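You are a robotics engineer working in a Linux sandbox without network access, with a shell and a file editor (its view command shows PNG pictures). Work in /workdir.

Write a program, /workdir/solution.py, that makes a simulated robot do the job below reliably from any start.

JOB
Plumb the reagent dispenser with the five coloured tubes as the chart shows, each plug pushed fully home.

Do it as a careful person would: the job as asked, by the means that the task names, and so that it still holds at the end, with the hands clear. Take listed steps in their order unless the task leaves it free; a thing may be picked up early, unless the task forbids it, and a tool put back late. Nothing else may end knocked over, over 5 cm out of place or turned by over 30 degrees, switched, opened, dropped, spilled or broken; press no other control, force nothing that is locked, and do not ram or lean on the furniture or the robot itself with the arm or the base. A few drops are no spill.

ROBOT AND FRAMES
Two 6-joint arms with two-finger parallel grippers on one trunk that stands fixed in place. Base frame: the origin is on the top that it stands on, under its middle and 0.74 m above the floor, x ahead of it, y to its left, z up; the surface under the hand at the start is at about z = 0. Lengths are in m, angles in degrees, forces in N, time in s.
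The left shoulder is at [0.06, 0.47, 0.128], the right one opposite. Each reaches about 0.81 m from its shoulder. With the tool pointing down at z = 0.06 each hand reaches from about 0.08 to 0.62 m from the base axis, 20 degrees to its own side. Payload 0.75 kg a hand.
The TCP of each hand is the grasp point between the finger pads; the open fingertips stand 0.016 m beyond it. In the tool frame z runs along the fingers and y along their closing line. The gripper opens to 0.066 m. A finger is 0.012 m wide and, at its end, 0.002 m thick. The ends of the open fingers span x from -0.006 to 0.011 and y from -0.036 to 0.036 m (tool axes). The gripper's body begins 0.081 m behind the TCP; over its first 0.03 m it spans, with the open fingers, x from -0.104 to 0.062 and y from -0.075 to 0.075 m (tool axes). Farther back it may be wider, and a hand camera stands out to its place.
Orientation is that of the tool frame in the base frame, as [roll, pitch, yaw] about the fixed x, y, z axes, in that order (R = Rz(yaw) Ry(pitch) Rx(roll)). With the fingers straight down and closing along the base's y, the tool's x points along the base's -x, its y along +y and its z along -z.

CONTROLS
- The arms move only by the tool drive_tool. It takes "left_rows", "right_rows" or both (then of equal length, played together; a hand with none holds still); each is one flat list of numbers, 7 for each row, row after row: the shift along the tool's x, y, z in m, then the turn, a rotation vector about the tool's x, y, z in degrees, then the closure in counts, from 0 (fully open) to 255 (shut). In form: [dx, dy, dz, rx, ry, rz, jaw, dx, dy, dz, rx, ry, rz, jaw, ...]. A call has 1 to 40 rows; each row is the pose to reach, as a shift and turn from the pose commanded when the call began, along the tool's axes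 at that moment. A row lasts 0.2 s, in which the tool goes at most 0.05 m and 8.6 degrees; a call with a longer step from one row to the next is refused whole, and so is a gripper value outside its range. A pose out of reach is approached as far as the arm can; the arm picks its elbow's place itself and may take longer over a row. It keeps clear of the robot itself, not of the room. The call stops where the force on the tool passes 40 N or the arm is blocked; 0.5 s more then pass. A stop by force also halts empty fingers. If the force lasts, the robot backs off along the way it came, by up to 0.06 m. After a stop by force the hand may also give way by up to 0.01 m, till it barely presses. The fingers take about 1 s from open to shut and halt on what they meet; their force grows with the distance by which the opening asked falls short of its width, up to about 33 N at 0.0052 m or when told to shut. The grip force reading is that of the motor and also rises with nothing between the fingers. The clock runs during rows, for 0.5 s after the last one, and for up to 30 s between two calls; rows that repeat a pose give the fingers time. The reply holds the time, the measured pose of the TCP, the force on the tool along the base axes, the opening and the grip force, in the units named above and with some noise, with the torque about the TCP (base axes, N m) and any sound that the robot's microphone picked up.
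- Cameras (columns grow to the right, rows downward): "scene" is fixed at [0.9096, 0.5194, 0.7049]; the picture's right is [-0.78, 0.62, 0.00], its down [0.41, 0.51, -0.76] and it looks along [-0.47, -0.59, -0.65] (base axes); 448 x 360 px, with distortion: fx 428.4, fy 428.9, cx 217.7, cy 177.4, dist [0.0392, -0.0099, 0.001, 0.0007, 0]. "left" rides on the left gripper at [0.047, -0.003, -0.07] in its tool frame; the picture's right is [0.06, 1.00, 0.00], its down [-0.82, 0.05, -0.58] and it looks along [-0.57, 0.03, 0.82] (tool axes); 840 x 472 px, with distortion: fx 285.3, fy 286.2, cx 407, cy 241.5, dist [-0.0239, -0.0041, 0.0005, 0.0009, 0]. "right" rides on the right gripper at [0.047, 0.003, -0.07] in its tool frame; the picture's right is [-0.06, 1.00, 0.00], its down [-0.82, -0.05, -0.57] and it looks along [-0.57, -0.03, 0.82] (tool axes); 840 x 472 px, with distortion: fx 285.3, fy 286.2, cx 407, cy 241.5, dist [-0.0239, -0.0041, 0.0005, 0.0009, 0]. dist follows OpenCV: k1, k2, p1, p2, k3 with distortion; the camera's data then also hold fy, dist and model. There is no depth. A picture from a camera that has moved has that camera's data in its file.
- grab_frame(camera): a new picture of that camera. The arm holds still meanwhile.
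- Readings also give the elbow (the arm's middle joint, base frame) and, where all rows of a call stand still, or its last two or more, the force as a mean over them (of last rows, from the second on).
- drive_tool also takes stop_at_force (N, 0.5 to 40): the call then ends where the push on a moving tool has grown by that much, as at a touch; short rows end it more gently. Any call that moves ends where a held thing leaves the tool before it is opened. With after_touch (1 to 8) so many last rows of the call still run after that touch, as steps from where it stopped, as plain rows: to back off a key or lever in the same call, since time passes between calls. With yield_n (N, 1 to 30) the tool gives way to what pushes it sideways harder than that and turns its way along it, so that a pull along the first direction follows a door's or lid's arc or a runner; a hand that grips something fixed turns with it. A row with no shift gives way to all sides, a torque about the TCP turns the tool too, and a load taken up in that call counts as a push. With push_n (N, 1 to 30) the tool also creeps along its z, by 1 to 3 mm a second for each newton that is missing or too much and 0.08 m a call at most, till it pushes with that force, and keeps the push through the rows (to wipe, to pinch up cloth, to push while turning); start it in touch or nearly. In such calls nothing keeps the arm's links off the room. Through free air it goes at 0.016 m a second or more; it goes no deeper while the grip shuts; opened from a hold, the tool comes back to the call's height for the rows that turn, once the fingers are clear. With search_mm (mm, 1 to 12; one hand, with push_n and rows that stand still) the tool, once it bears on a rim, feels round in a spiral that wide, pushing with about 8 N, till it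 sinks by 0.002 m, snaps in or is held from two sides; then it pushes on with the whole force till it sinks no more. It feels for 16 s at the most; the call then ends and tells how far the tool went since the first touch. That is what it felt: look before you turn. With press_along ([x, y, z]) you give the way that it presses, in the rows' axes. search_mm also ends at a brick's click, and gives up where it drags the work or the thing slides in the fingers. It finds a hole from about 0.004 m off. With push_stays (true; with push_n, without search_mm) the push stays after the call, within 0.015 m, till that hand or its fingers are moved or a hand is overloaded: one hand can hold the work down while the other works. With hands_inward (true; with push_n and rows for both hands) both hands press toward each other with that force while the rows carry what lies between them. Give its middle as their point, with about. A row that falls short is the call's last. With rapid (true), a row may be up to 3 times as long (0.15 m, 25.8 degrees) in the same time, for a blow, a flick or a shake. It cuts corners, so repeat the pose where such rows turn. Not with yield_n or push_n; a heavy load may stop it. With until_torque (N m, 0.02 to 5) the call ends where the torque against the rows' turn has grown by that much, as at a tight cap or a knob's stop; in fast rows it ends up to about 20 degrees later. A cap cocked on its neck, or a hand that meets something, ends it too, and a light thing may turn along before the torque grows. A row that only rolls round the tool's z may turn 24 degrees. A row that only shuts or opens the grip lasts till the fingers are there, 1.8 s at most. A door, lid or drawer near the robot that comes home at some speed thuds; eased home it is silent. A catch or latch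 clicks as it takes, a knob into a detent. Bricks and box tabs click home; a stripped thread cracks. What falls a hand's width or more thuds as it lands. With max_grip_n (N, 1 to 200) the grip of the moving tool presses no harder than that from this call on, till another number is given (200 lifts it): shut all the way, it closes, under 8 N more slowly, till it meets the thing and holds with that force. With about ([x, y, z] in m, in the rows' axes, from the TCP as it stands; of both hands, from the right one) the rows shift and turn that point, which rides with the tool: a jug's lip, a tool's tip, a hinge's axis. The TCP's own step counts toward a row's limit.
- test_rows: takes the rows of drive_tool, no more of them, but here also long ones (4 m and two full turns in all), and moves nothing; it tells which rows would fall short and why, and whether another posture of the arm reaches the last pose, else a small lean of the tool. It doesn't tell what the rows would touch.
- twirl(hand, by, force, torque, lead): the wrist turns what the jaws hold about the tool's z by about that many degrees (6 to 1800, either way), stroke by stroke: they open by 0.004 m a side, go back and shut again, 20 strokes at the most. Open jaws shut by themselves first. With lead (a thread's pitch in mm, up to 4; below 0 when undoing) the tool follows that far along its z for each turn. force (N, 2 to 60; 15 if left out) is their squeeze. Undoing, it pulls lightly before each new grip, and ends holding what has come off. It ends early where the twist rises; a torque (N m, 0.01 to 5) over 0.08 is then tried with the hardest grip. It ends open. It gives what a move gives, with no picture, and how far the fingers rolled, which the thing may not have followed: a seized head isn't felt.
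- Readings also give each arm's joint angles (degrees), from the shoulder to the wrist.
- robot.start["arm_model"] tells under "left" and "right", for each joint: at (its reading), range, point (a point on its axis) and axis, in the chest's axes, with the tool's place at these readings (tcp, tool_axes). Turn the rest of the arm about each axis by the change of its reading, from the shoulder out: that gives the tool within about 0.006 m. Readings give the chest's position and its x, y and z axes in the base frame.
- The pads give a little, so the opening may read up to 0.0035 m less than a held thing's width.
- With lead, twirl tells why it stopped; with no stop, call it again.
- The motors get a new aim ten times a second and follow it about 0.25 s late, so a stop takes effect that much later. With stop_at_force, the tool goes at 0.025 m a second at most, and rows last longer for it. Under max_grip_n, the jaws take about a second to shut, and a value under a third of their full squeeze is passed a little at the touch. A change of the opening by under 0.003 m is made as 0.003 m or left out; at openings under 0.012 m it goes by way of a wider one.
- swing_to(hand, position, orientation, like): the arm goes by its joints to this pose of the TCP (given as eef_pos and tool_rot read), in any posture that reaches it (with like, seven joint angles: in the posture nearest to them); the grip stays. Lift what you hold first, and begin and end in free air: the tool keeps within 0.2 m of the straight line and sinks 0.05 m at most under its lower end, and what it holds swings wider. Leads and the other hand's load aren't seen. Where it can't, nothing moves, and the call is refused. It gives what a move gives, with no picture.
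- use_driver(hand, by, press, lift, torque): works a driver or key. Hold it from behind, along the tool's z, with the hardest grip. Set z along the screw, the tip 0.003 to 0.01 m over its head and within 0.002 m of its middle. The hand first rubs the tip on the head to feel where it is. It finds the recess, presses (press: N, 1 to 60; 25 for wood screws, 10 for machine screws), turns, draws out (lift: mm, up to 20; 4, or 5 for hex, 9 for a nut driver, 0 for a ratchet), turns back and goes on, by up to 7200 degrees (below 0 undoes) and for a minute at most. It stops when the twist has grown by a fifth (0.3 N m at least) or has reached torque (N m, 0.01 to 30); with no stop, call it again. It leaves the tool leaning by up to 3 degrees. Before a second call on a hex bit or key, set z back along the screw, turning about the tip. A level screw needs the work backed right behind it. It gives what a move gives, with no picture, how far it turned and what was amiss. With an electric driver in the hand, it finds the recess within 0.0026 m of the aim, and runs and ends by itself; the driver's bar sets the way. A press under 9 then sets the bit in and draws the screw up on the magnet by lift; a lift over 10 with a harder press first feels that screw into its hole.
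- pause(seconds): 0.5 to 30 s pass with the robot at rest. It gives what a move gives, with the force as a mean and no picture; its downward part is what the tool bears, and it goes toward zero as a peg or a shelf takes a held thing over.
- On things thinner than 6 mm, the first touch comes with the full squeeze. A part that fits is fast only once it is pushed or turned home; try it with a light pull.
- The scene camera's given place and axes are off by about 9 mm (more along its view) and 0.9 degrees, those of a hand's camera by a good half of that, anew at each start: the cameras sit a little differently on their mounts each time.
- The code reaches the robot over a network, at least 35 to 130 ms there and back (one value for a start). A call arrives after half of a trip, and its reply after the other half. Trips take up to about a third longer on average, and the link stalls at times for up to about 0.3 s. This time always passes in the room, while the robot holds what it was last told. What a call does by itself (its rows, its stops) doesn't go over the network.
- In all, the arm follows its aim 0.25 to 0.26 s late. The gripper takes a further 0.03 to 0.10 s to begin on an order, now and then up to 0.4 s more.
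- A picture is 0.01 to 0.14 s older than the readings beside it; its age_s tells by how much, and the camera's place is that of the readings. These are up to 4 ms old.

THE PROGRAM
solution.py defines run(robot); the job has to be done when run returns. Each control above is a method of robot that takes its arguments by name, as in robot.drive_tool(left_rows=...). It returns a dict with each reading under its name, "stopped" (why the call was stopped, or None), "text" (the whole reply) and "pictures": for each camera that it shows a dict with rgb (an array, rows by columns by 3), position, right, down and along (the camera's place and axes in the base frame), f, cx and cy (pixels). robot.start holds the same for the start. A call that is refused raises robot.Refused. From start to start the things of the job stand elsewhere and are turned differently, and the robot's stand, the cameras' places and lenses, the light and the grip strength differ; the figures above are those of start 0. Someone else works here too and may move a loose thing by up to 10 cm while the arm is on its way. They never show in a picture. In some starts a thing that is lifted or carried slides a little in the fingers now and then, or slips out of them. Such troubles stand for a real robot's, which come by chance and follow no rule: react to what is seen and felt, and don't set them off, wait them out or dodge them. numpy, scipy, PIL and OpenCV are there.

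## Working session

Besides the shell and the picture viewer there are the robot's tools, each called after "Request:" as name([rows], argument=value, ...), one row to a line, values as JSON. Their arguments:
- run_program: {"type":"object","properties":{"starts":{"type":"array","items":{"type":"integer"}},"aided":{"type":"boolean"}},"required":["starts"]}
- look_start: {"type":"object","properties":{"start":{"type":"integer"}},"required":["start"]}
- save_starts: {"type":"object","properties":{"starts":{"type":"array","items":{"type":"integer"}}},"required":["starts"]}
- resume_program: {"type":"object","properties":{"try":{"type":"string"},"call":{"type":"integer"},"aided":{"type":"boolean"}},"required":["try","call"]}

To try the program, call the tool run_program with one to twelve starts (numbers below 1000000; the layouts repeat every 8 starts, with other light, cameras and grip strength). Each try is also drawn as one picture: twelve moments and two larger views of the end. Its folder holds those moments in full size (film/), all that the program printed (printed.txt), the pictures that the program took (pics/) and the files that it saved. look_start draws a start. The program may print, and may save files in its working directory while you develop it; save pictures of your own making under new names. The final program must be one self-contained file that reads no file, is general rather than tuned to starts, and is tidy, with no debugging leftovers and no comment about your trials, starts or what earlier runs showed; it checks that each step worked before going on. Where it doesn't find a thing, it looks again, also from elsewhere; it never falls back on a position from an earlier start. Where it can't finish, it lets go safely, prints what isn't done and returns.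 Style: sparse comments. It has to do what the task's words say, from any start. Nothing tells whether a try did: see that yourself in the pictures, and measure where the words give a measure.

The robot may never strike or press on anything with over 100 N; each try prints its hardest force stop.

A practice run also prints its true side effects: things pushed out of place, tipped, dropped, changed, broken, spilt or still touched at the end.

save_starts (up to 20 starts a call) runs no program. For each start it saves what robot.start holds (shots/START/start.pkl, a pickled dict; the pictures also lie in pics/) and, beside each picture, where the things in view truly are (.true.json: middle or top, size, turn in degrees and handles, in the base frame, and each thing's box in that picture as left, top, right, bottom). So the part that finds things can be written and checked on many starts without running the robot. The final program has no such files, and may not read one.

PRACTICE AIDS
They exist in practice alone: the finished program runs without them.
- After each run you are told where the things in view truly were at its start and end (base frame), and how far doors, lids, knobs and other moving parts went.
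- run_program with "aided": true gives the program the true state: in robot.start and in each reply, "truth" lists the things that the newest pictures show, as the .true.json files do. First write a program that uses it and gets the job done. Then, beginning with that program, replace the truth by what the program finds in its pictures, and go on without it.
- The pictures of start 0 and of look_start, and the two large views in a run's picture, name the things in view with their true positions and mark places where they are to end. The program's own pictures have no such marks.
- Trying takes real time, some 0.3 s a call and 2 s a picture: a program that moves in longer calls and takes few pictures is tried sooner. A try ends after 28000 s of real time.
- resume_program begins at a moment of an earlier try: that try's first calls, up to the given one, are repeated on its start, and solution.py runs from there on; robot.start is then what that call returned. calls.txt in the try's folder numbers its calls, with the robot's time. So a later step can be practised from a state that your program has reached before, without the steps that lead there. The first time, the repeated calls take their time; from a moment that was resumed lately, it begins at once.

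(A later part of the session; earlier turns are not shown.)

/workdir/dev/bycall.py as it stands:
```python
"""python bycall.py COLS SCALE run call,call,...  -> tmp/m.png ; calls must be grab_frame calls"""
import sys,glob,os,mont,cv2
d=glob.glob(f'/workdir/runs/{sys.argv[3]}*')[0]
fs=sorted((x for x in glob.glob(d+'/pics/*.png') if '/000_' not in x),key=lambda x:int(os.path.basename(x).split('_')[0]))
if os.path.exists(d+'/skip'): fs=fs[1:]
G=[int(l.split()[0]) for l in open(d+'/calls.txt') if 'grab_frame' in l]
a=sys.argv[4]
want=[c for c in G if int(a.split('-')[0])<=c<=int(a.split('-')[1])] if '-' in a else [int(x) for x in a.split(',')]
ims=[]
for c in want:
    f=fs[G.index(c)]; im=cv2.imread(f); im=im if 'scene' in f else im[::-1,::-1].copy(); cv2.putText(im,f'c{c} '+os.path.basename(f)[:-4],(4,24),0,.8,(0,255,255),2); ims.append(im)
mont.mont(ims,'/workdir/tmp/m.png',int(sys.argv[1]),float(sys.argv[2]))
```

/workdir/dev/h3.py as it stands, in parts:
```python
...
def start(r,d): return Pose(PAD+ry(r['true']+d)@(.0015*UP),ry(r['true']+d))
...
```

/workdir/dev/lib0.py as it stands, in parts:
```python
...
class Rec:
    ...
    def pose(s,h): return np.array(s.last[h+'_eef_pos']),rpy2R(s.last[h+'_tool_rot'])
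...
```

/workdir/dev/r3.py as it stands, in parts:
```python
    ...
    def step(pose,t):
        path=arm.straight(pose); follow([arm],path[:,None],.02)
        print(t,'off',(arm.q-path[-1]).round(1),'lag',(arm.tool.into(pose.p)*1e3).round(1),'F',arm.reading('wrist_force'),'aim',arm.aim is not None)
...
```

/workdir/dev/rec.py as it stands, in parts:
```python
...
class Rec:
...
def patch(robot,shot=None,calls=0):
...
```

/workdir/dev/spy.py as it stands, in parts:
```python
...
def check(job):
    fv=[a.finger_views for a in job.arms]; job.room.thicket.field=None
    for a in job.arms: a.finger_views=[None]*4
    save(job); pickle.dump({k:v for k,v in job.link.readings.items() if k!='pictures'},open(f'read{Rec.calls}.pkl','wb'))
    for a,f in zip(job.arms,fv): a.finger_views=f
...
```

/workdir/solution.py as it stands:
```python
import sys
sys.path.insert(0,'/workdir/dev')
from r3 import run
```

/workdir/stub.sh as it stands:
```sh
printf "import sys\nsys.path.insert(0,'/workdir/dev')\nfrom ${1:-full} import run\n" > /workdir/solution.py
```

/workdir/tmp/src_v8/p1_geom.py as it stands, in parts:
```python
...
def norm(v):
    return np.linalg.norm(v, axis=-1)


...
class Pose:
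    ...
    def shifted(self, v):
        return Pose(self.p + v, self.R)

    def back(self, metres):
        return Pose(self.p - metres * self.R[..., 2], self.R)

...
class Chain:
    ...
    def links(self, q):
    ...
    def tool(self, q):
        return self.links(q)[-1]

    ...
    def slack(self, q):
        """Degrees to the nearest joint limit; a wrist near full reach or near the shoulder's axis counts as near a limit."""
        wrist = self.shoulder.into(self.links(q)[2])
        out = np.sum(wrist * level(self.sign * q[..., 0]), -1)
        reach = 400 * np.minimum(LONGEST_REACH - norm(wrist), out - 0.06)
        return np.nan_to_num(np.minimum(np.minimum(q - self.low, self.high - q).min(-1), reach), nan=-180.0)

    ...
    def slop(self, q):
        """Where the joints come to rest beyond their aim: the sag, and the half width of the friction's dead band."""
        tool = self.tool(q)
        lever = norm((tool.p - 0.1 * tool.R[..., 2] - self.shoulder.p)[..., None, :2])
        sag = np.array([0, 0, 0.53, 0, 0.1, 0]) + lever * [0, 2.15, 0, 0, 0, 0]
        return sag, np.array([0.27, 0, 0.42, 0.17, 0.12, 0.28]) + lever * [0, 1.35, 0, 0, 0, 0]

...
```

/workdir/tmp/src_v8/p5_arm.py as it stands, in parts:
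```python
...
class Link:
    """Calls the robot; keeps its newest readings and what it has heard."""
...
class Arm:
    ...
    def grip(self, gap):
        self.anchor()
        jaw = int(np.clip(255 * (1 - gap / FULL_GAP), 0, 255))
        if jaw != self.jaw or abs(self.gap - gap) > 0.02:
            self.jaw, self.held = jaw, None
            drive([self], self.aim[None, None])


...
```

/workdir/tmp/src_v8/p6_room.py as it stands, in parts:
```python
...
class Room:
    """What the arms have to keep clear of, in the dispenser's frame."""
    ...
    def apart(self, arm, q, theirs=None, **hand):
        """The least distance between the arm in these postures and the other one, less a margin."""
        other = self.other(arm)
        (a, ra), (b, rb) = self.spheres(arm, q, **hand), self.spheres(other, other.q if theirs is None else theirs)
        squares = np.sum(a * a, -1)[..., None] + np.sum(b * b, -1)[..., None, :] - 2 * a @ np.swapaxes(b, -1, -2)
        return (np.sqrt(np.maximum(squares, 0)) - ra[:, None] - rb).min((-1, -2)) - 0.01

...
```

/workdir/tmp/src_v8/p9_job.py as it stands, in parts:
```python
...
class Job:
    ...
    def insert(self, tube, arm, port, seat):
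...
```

View /workdir/tmp/m.png

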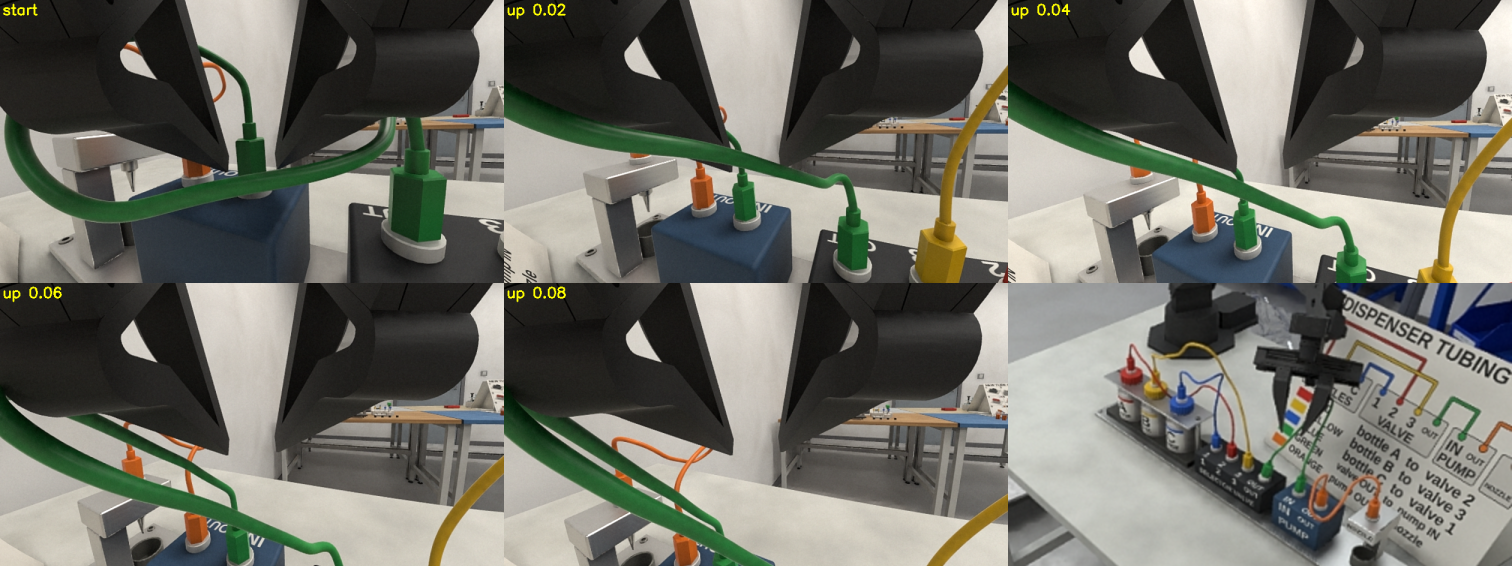

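```bash
cd /workdir; cat > tmp/var.py <<'E'
t0=arm.tool
step(t0.back(.035),'back'); t0=arm.tool; pic('back')
arm.grip(0.004); pic('closed')
for b in (.02,.04,.06,.08):
    step(t0.back(b*.7).shifted(b*.7*UP),f'out {b}'); b>.03 and pic(f'out {b}')
E
```

```text
(no output)
```

Request:
resume_program(try="043_start64", call=531)

```text
start 64: the program ran to its end; ended at 858 s after 13 calls; force stops 0; side effects: none; picture: runs/048_start64/film.png
truly, at the start (base frame, m): red tube middle [0.557, -0.225, 0.005]; red plug middle [0.486, -0.119, 0.008], turned -143.0 degrees; red plug middle [0.468, -0.147, 0.007], turned 134.0 degrees; yellow tube middle [0.462, 0.119, 0.003]; yellow plug middle [0.506, 0.009, 0.007], turned -62.0 degrees; yellow plug middle [0.471, 0.001, 0.007], turned -86.0 degrees; blue tube middle [0.563, 0.24, 0.003]; blue plug middle [0.581, 0.153, 0.007], turned -86.0 degrees; blue plug middle [0.545, 0.153, 0.007], turned -86.0 degrees; green tube middle [0.56, 0.034, 0.003]; green plug middle [0.587, -0.046, 0.007], turned -82.0 degrees; green plug middle [0.551, -0.049, 0.007], turned -72.0 degrees; orange tube middle [0.555, -0.241, 0.006]; orange plug middle [0.6, -0.163, 0.008], turned 153.0 degrees; orange plug middle [0.566, -0.154, 0.008], turned 158.0 degrees; rinse bottle middle [0.375, -0.157, 0.064], turned 90.0 degrees
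truly, at the end (base frame, m): red tube middle [0.369, -0.161, 0.139]; red plug middle [0.375, -0.036, 0.07], turned -95.0 degrees; red plug middle [0.376, -0.293, 0.129], turned -90.0 degrees; yellow tube middle [0.388, -0.1, 0.193]; yellow plug middle [0.375, -0.225, 0.129], turned -83.0 degrees; yellow plug middle [0.375, 0.0, 0.07], turned 33.0 degrees; blue tube middle [0.382, -0.093, 0.17]; blue plug middle [0.375, -0.073, 0.07], turned -90.0 degrees; blue plug middle [0.375, -0.156, 0.129], turned -38.0 degrees; green tube middle [0.336, 0.088, 0.117]; green plug middle [0.374, 0.036, 0.07], turned 87.0 degrees; green plug middle [0.374, 0.102, 0.082], turned -3.0 degrees; orange tube middle [0.406, 0.18, 0.14]; orange plug middle [0.375, 0.222, 0.116], turned -68.0 degrees; orange plug middle [0.375, 0.142, 0.082], turned -21.0 degrees; tubing chart middle [0.189, 0.147, 0.133], turned 81.0 degrees
[0.3762 0.0983 0.0897] [ 0.6568  0.3527 -0.6665] 0.0267
back off [-0.6  0.1  0.5 -0.1 -0.4  0.2] lag [-0.7  5.9 -4.6] F [4.5, 9.9, -1.9] aim True
out 0.02 off [-0.   0.   0.2  0.  -0.3  0.2] lag [-1.4 -0.2 -0.7] F [2.1, 9.5, -1.7] aim True
out 0.04 off [ 0.2  0.3 -0.3  0.4  0.4 -0.4] lag [-2.1 -1.6 -0.3] F [1.0, 1.0, -2.6] aim True
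out 0.06 off [ 0.1  0.2  0.   0.5  0.2 -0.5] lag [-3.8 -1.2 -1.2] F [-0.6, -0.3, -3.8] aim True
out 0.08 off [-0.   0.2 -0.1  0.3 -0.2 -0.3] lag [-0.8 -1.  -1.1] F [0.4, -0.3, -3.4] aim True
```

```bash
cd /workdir; cp tmp/m.png tmp/m1.png; cat > tmp/var.py <<'E'
t0=arm.tool
step(t0.back(.035).shifted(.03*UP),'back'); t0=arm.tool; pic('back')
side=-t0.R[:,1]; print(side)
for b in (.03,.06,.09):
    step(t0.shifted(b*side),f'side {b}'); pic(f'side {b}')
step(arm.tool.back(.03).shifted(.03*UP),'out'); pic('out')
E
```

```text
(no output)
```

Request:
resume_program(try="043_start64", call=531)

```text
start 64: the program ran to its end; ended at 857 s after 12 calls; force stops 0; side effects: none; picture: runs/049_start64/film.png
truly, at the start (base frame, m): red tube middle [0.557, -0.225, 0.005]; red plug middle [0.486, -0.119, 0.008], turned -143.0 degrees; red plug middle [0.468, -0.147, 0.007], turned 134.0 degrees; yellow tube middle [0.462, 0.119, 0.003]; yellow plug middle [0.506, 0.009, 0.007], turned -62.0 degrees; yellow plug middle [0.471, 0.001, 0.007], turned -86.0 degrees; blue tube middle [0.563, 0.24, 0.003]; blue plug middle [0.581, 0.153, 0.007], turned -86.0 degrees; blue plug middle [0.545, 0.153, 0.007], turned -86.0 degrees; green tube middle [0.56, 0.034, 0.003]; green plug middle [0.587, -0.046, 0.007], turned -82.0 degrees; green plug middle [0.551, -0.049, 0.007], turned -72.0 degrees; orange tube middle [0.555, -0.241, 0.006]; orange plug middle [0.6, -0.163, 0.008], turned 153.0 degrees; orange plug middle [0.566, -0.154, 0.008], turned 158.0 degrees; rinse bottle middle [0.375, -0.157, 0.064], turned 90.0 degrees
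truly, at the end (base frame, m): red tube middle [0.369, -0.161, 0.139]; red plug middle [0.375, -0.036, 0.07], turned -95.0 degrees; red plug middle [0.376, -0.293, 0.129], turned -90.0 degrees; yellow tube middle [0.394, -0.102, 0.192]; yellow plug middle [0.375, -0.225, 0.129], turned -83.0 degrees; yellow plug middle [0.375, 0.0, 0.07], turned 33.0 degrees; blue tube middle [0.382, -0.094, 0.17]; blue plug middle [0.375, -0.073, 0.07], turned -90.0 degrees; blue plug middle [0.375, -0.156, 0.129], turned -38.0 degrees; green tube middle [0.337, 0.089, 0.123]; green plug middle [0.374, 0.036, 0.07], turned 87.0 degrees; green plug middle [0.374, 0.102, 0.082], turned -3.0 degrees; orange tube middle [0.406, 0.18, 0.14]; orange plug middle [0.375, 0.222, 0.116], turned -68.0 degrees; orange plug middle [0.375, 0.142, 0.082], turned -21.0 degrees; rinse bottle middle [0.375, -0.156, 0.064], turned 90.0 degrees
[0.3762 0.0983 0.0897] [ 0.6568  0.3527 -0.6665] 0.0267
back off [-0.9  0.5  0.3 -0.1 -0.   0.3] lag [-2.   8.6 -8.9] F [5.0, 9.5, -2.7] aim True
[ 0.4532 -0.8914  0.0023]
side 0.03 off [ 0.2  0.1 -0.2  0.1 -0.   0.1] lag [-0.3 -2.3  0.6] F [3.6, 9.6, -1.9] aim True
side 0.06 off [ 0.1  0.3 -0.5  0.3  0.3 -0.3] lag [ 0.2 -1.5 -0.4] F [3.7, 8.4, -1.3] aim True
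side 0.09 off [ 0.1  0.1 -0.4  0.6  0.  -0.6] lag [ 0.7 -2.   0.3] F [3.6, 7.6, -0.7] aim True
out off [ 0.4  0.1  0.1 -0.1  0.1  0.5] lag [-2.4 -2.8  0.6] F [-0.2, 0.4, -3.4] aim True
```

```bash
cd /workdir; python -c "
import cv2,numpy as np
cv2.imwrite('tmp/m.png',np.vstack([cv2.imread('tmp/m1.png'),cv2.imread('tmp/m.png')]))"
```

```text
(no output)
```

View /workdir/tmp/m.png

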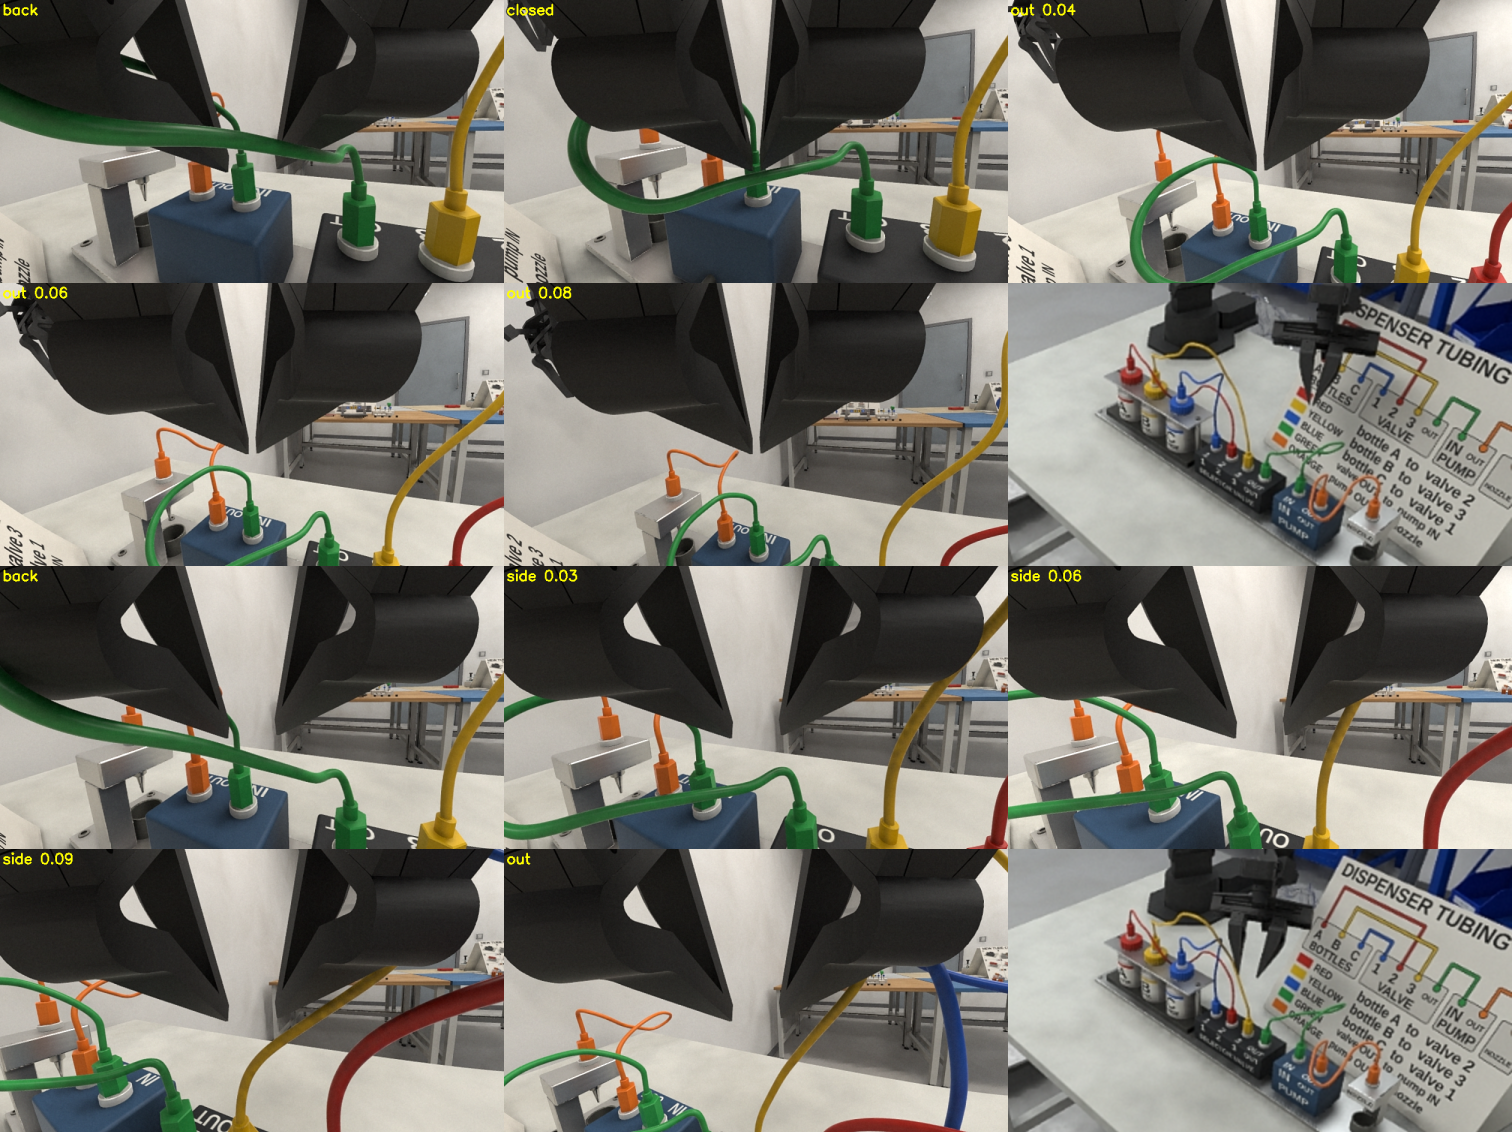

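```bash
cd /workdir; cat runs/043_start66/printed.txt; awk '{printf "%s:%s:%s ",$1,$2,substr($4,1,2)}' runs/043_start66/calls.txt | fold -w 200 | tail -22; grep -c . runs/043_start66/calls.txt; grep swing runs/043_start66/calls.txt
```

```text
green tube: the arm did not get to its pose: it fell short
green tube: the arm did not get to its pose: it fell short
green tube: the arm did not get to its pose: it fell short
green tube: the arm did not get to its pose: it fell short
green tube: the arm did not get to its pose: it fell short
All five tubes are plumbed.
dr 290:455.9:gr 291:457.7:dr 292:459.3:dr 293:460.5:dr 294:461.5:dr 295:462.8:dr 296:462.8:gr 297:464.4:dr 298:468.6:dr 299:476.5:dr 300:478.5:dr 301:478.6:gr 302:482.2:dr 303:482.3:gr 304:487.7:dr 30
5:489.9:dr 306:491.3:dr 307:491.4:gr 308:494.5:dr 309:494.6:gr 310:498.4:dr 311:500.2:dr 312:500.3:gr 313:502.8:dr 314:509.0:dr 315:509.1:gr 316:511.3:dr 317:512.1:sw 318:512.2:gr 319:514.7:dr 320:514
.8:gr 321:518.7:dr 322:526.7:dr 323:527.7:dr 324:527.8:gr 325:529.2:dr 326:529.2:gr 327:530.7:dr 328:531.9:dr 329:532.9:dr 330:533.0:gr 331:541.2:dr 332:546.1:dr 333:546.2:gr 334:547.3:pa 335:547.4:gr
 336:556.0:pa 337:556.1:gr 338:564.7:pa 339:564.8:gr 340:573.4:pa 341:573.5:gr 342:575.3:dr 343:575.5:gr 344:581.1:dr 345:583.1:dr 346:587.6:dr 347:587.7:gr 348:588.9:pa 349:588.9:gr 350:590.3:dr 351:
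590.4:gr 352:592.6:dr 353:594.4:dr 354:595.2:dr 355:595.3:gr 356:596.9:dr 357:597.0:gr 358:598.2:dr 359:598.3:gr 360:599.4:dr 361:600.2:dr 362:601.4:dr 363:601.5:gr 364:601.8:gr 365:611.4:dr 366:612.8
:dr 367:613.8:dr 368:615.0:dr 369:616.4:dr 370:621.6:dr 371:628.9:dr 372:631.0:dr 373:635.0:dr 374:636.4:dr 375:636.5:gr 376:637.6:pa 377:637.7:gr 378:646.3:pa 379:646.4:gr 380:655.0:pa 381:655.1:gr 3
82:659.1:dr 383:659.2:gr 384:663.8:dr 385:665.9:dr 386:670.8:dr 387:670.9:gr 388:672.0:pa 389:672.1:gr 390:675.3:dr 391:675.4:gr 392:677.4:dr 393:679.6:dr 394:680.4:dr 395:680.5:gr 396:682.1:dr 397:68
2.2:gr 398:683.4:dr 399:683.5:gr 400:684.7:dr 401:685.5:dr 402:686.8:dr 403:686.8:gr 404:687.2:gr 405:691.6:sw 406:699.2:dr 407:700.4:dr 408:701.3:dr 409:701.4:gr 410:702.6:dr 411:703.4:dr 412:704.9:d
r 413:706.0:dr 414:707.2:dr 415:707.3:gr 416:709.0:dr 417:710.6:dr 418:711.8:dr 419:712.8:dr 420:714.0:dr 421:714.1:gr 422:715.7:dr 423:722.0:dr 424:722.8:dr 425:723.9:dr 426:724.8:dr 427:724.8:gr 428
:726.0:dr 429:726.8:dr 430:728.2:dr 431:729.4:dr 432:729.5:gr 433:731.4:dr 434:733.0:dr 435:734.6:dr 436:735.8:dr 437:736.8:dr 438:738.0:dr 439:738.1:gr 440:739.6:dr 441:746.3:dr 442:750.8:dr 443:752.
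2:dr 444:752.2:gr 445:756.3:dr 446:763.2:dr 447:764.8:dr 448:764.9:gr 449:767.6:dr 450:767.7:gr 451:774.5:dr 452:774.6:gr 453:777.9:dr 454:783.7:dr 455:783.8:gr 456:786.5:dr 457:786.6:gr 458:793.2:dr 
459:795.6:dr 460:795.7:gr 461:800.8:dr 462:800.9:gr 463:802.8:dr 464:810.4:dr 465:811.2:dr 466:811.3:gr 467:812.7:dr 468:812.8:gr 469:814.1:dr 470:815.0:dr 471:816.0:dr 472:817.0:dr 473:817.1:gr 474:8
23.0:dr 475:825.2:dr 476:829.2:dr 477:829.3:gr 478:830.4:pa 479:830.5:gr 480:833.9:dr 481:834.0:gr 482:839.0:dr 483:844.8:dr 484:845.6:dr 485:845.7:gr 486:847.3:dr 487:848.2:dr 488:861.6:dr 489:864.3:
dr 490:866.8:dr 491:869.9:dr 492:878.1:dr 493:879.5:dr 494:880.3:dr 495:881.3:dr 496:882.5:dr 497:883.9:dr 498:884.8:sw 499:888.4:dr 500:890.2:dr 501:891.4:dr 502:891.5:gr 503:893.9:dr 504:894.0:gr 50
5:895.6:dr 506:901.2:dr 507:902.0:dr 508:902.1:gr 509:903.4:dr 510:903.5:gr 511:904.7:dr 512:905.5:dr 513:906.5:dr 514:907.5:dr 515:907.6:gr 516:919.9:dr 517:924.6:dr 518:928.0:dr 519:929.2:dr 520:929
.3:gr 521:930.5:pa 522:930.5:gr 523:933.0:dr 524:933.1:gr 525:935.3:dr 526:937.6:dr 527:938.5:dr 528:938.5:gr 529:940.1:dr 530:940.2:gr 531:941.4:dr 532:942.2:dr 533:942.2:gr 534:943.3:dr 535:944.1:dr
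 536:945.3:dr 537:945.4:gr 538:945.7:gr 539:957.1:dr 540:961.9:dr 541:963.1:dr 542:963.9:dr 543:964.0:gr 544:965.0:dr 545:966.6:dr 546:967.8:dr 547:967.9:gr 548:969.5:dr 549:971.1:dr 550:972.3:dr 551:
973.3:dr 552:974.5:dr 553:974.6:gr 554:976.2:dr 555:983.9:dr 556:988.0:dr 557:989.0:dr 558:989.8:dr 559:989.9:gr 560:991.0:dr 561:991.9:dr 562:993.2:dr 563:994.5:dr 564:994.5:gr 565:996.2:dr 566:997.8
:dr 567:999.0:dr 568:1000.5:dr 569:1001.7:dr 570:1001.8:gr 571:1003.4:dr 572:1010.5:dr 573:1014.7:dr 574:1016.1:dr 575:1016.2:gr 576:1020.4:dr 577:1023.8:dr 578:1025.2:dr 579:1025.3:gr 580:1028.0:dr 5
81:1028.1:gr 582:1034.0:dr 583:1034.0:gr 584:1037.3:dr 585:1037.4:gr 586:1041.0:dr 587:1047.0:dr 588:1047.1:gr 589:1049.4:dr 590:1049.5:gr 591:1051.5:dr 592:1051.5:gr 593:1056.0:dr 594:1056.1:gr 595:1
058.7:dr 596:1058.8:gr 597:1064.2:dr 598:1064.3:gr 599:1068.8:dr 600:1074.1:dr 601:1074.2:gr 602:1080.7:dr 603:1086.4:dr 604:1086.5:gr 605:1089.5:dr 606:1089.6:gr 607:1096.5:dr 608:1100.3:dr 609:1100.
3:gr 610:1102.3:dr 611:1102.3:gr 612:1106.9:dr 613:1111.8:dr 614:1111.9:gr 615:1117.7:dr 616:1123.3:dr 617:1123.4:gr 618:1129.2:dr 618
1 1.4 s swing_to
3 5.0 s swing_to
123 216.4 s swing_to
214 345.8 s swing_to
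218 354.1 s swing_to
261 416.6 s swing_to
317 512.1 s swing_to
405 691.6 s swing_to
498 884.8 s swing_to
```

```bash
cd /workdir/dev; ls ../runs/043_start66/film; python bycall.py 3 0.6 043_start66 466-505
```

```text
00_0s.png
01_37s.png
02_86s.png
03_132s.png
04_186s.png
05_273s.png
06_345s.png
07_488s.png
08_680s.png
09_861s.png
10_1010s.png
11_1129s.png
```

View /workdir/tmp/m.png

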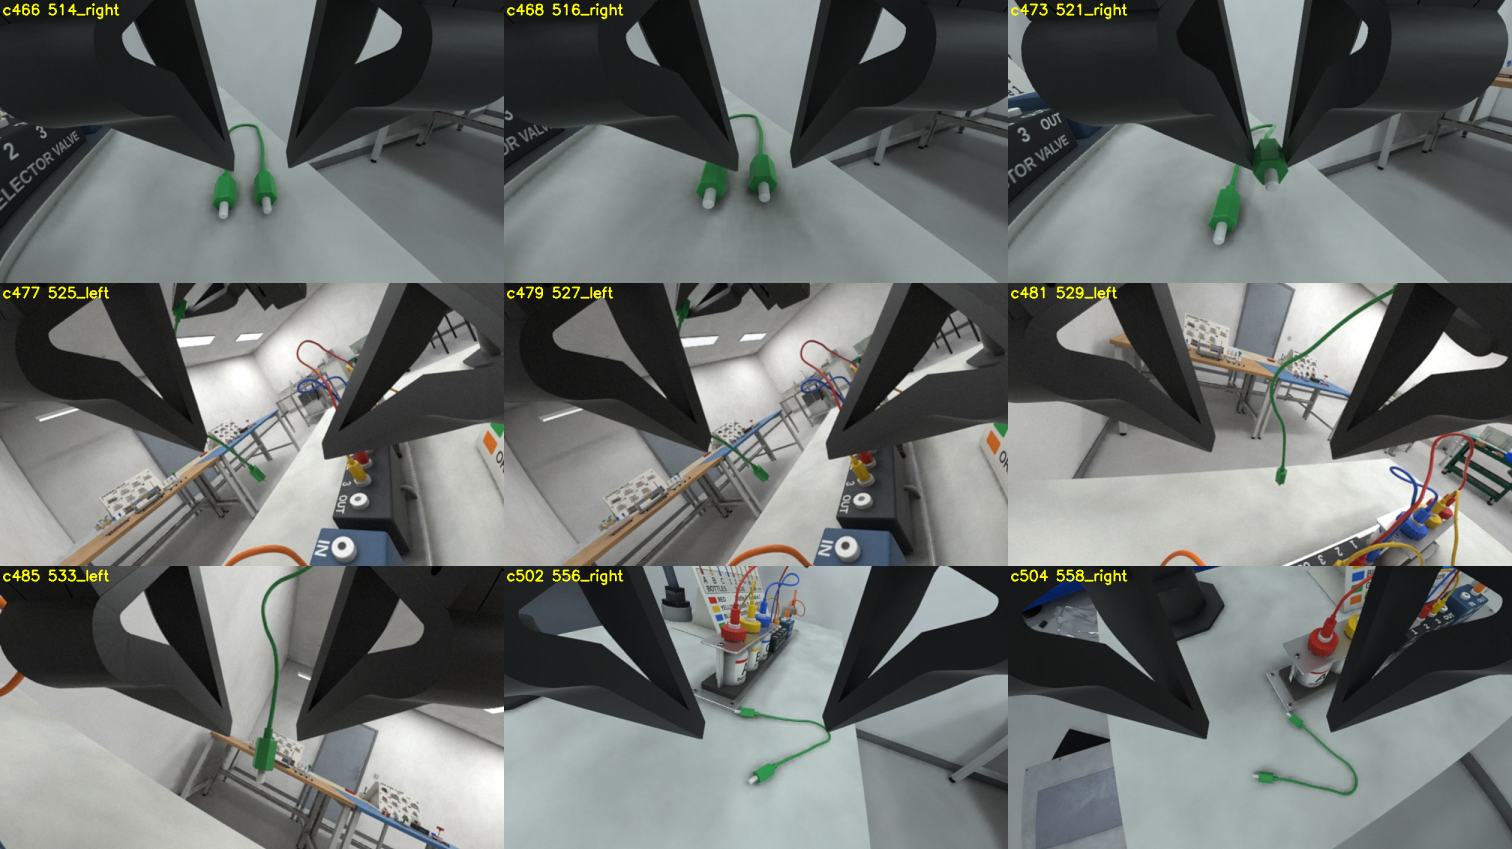

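```bash
cd /workdir; cat > dev/r4.py <<'E'
from spy import *
def run(robot):
    print(robot.start['text']); print(robot.start['stopped'])
    patch(robot,'/workdir/runs/041_start58/start.pkl',0); Rec.log=open('log.txt','w')
    link=Link(robot); arms=[Arm(link,s) for s in SIDES]; room=Room(arms)
    for arm in arms:
        print(arm.side,arm.q.round(1),'slack',arm.chain.slack(arm.q),'apart',room.apart(arm,arm.q),'wrist',norm(arm.chain.links(arm.q)[2]-arm.chain.shoulder.p))
        aim=arm.q-arm.chain.slop(arm.q)[0]; pose=arm.nominal.tool(aim)
        try: print(robot.swing_to(hand=arm.side,position=pose.p.tolist(),like=np.insert(aim,2,0).tolist(),orientation=Rotation.from_matrix(pose.R).as_euler("xyz",degrees=True).tolist())['text'][:200])
        except robot.Refused as e: print('REFUSED',e)
    s=robot.grab_frame(camera='scene')['pictures']['scene']['rgb'][...,::-1]; cv2.imwrite('/workdir/tmp/m.png',cv2.resize(s,None,fx=2,fy=2))
E
sh stub.sh r4
```

```text
(no output)
```

Request:
resume_program(try="043_start66", call=486)

```text
start 66: the program ran to its end; ended at 848 s after 3 calls; force stops 0; side effects: plumb green tube a is still touched; picture: runs/050_start66/film.png
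truly, at the start (base frame, m): red tube middle [0.478, -0.254, 0.003]; red plug middle [0.501, -0.132, 0.007], turned -81.0 degrees; red plug middle [0.465, -0.131, 0.007], turned -81.0 degrees; yellow tube middle [0.48, 0.136, 0.003]; yellow plug middle [0.51, 0.022, 0.007], turned -68.0 degrees; yellow plug middle [0.475, 0.018, 0.007], turned -93.0 degrees; blue tube middle [0.556, 0.274, 0.003]; blue plug middle [0.562, 0.186, 0.007], turned -94.0 degrees; blue plug middle [0.527, 0.191, 0.007], turned -94.0 degrees; green tube middle [0.584, -0.021, 0.003]; green plug middle [0.574, -0.105, 0.007], turned -107.0 degrees; green plug middle [0.54, -0.093, 0.007], turned -98.0 degrees; orange tube middle [0.604, -0.29, 0.003]; orange plug middle [0.592, -0.202, 0.007], turned -63.0 degrees; orange plug middle [0.558, -0.214, 0.007], turned -67.0 degrees; dye bottle middle [0.375, -0.225, 0.064], turned 90.0 degrees
truly, at the end (base frame, m): red tube middle [0.387, -0.15, 0.195]; red plug middle [0.375, -0.293, 0.129], turned -87.0 degrees; red plug middle [0.375, -0.036, 0.07], turned -125.0 degrees; yellow tube middle [0.344, -0.114, 0.127]; yellow plug middle [0.375, -0.225, 0.129], turned -95.0 degrees; yellow plug middle [0.376, 0.0, 0.07], turned 147.0 degrees; blue tube middle [0.392, -0.093, 0.167]; blue plug middle [0.375, -0.072, 0.07], turned -98.0 degrees; blue plug middle [0.375, -0.156, 0.129], turned -30.0 degrees; green tube middle [0.489, 0.074, 0.253]; green plug middle [0.459, 0.029, 0.373], turned -2.0 degrees; green plug middle [0.491, 0.044, 0.122], turned -11.0 degrees; orange tube middle [0.395, 0.186, 0.12]; orange plug middle [0.375, 0.221, 0.116], turned -99.0 degrees; orange plug middle [0.375, 0.142, 0.082], turned -90.0 degrees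; rinse bottle middle [0.375, -0.157, 0.064], turned 90.0 degrees
time: 847.3
left_eef_pos: [0.4644, 0.0493, 0.1446]
left_tool_rot: [-145.6, 51.8, -144.7]
left_wrist_force: [-4.5, 5.1, -0.6]
left_moment: [-0.03, 0.0, 0.03]
left_width: 0.0365
left_finger_force: 0.1
left_joint angles: [59.9, 27.4, 0.0, 86.2, -69.2, 48.2, 119.4]
left_elbow: [0.156, 0.3052, 0.3669]
left hand out of reach, approached as far as the arm can: row 4 (row 4: the arm would meet the other arm; short by 0.009 m and 4.0 degrees)
right_eef_pos: [0.4487, 0.0286, 0.3636]
right_tool_rot: [-92.6, -58.5, -72.3]
right_wrist_force: [-1.5, -1.9, -0.6]
right_moment: [0.03, 0.01, 0.06]
right_width: 0.0147
right_finger_force: 33.1
right_joint angles: [66.2, 26.4, 0.0, 64.0, -88.6, 50.7, -59.2]
right_elbow: [0.135, -0.299, 0.3701]
left joints allow a turn about the tool's z of: [290.0, -50.0]
chest position: [-0.0001, -0.0001, 0.1279]
chest axes: [[1.0, 0.0, 0.0], [0.0, 1.0, 0.0], [0.0, 0.0, 1.0]]
None
left [ 59.9  27.4  86.2 -69.1  48.3 119.4] slack 38.2797365864311 apart -0.0045994491687267654 wrist 0.48086295157952325
REFUSED it found no way there; nothing moved
right [ 66.2  26.4  64.  -88.5  50.8 -59.2] slack 24.696799619651433 apart -0.0045994491687267654 wrist 0.5427580009508715
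time: 848.3
left_eef_pos: [0.4644, 0.0493, 0.1445]
left_tool_rot: [-145.6, 51.7, -144.7]
left_wrist_force: [-4.3, 5.1, -0.1]
left_moment: [-0.04, -0.06, 0.04]
left_width: 0.0365
left_finger_force: 0.1
```

```bash
cd /workdir; sed -i "s/print(robot.start\['text'\]);/print([l for l in robot.start['text'].splitlines() if 'reach' in l or 'eef' in l or 'angles' in l]);/; s/\['text'\]\[:200\]/['stopped']/" dev/r4.py
```

```text
(no output)
```

Request:
resume_program(try="043_start66", call=489)

```text
start 66: the program ran to its end; ended at 851 s after 3 calls; force stops 0; side effects: plumb green tube a is still touched; picture: runs/051_start66/film.png
truly, at the start (base frame, m): red tube middle [0.478, -0.254, 0.003]; red plug middle [0.501, -0.132, 0.007], turned -81.0 degrees; red plug middle [0.465, -0.131, 0.007], turned -81.0 degrees; yellow tube middle [0.48, 0.136, 0.003]; yellow plug middle [0.51, 0.022, 0.007], turned -68.0 degrees; yellow plug middle [0.475, 0.018, 0.007], turned -93.0 degrees; blue tube middle [0.556, 0.274, 0.003]; blue plug middle [0.562, 0.186, 0.007], turned -94.0 degrees; blue plug middle [0.527, 0.191, 0.007], turned -94.0 degrees; green tube middle [0.584, -0.021, 0.003]; green plug middle [0.574, -0.105, 0.007], turned -107.0 degrees; green plug middle [0.54, -0.093, 0.007], turned -98.0 degrees; orange tube middle [0.604, -0.29, 0.003]; orange plug middle [0.592, -0.202, 0.007], turned -63.0 degrees; orange plug middle [0.558, -0.214, 0.007], turned -67.0 degrees; dye bottle middle [0.375, -0.225, 0.064], turned 90.0 degrees
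truly, at the end (base frame, m): red tube middle [0.387, -0.15, 0.195]; red plug middle [0.375, -0.293, 0.129], turned -87.0 degrees; red plug middle [0.375, -0.036, 0.07], turned -125.0 degrees; yellow tube middle [0.344, -0.114, 0.127]; yellow plug middle [0.375, -0.225, 0.129], turned -95.0 degrees; yellow plug middle [0.376, 0.0, 0.07], turned 147.0 degrees; blue tube middle [0.392, -0.093, 0.167]; blue plug middle [0.375, -0.072, 0.07], turned -98.0 degrees; blue plug middle [0.375, -0.156, 0.129], turned -30.0 degrees; green tube middle [0.489, 0.075, 0.253]; green plug middle [0.459, 0.029, 0.373], turned -2.0 degrees; green plug middle [0.491, 0.044, 0.122], turned -11.0 degrees; orange tube middle [0.395, 0.186, 0.12]; orange plug middle [0.375, 0.221, 0.116], turned -99.0 degrees; orange plug middle [0.375, 0.142, 0.082], turned -90.0 degrees; rinse bottle middle [0.375, -0.157, 0.064], turned 90.0 degrees
['left_eef_pos: [0.4645, 0.0493, 0.1445]', 'left_joint angles: [59.9, 27.4, 0.0, 86.2, -69.0, 48.2, 119.3]', 'left hand out of reach, approached as far as the arm can: row 1 (row 1: the arm would meet the other arm; short by 0.022 m and 6.0 degrees)', 'right_eef_pos: [0.4487, 0.0287, 0.3635]', 'right_joint angles: [66.2, 26.4, 0.0, 64.0, -88.6, 50.7, -59.2]']
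None
left [ 59.9  27.4  86.2 -69.   48.2 119.3] slack 38.21992981700586 apart -0.00492220109326765 wrist 0.4809269325102254
REFUSED it found no way there; nothing moved
right [ 66.2  26.4  64.  -88.5  50.8 -59.2] slack 24.681693226052424 apart -0.00492220109326765 wrist 0.542795766934869
None
```

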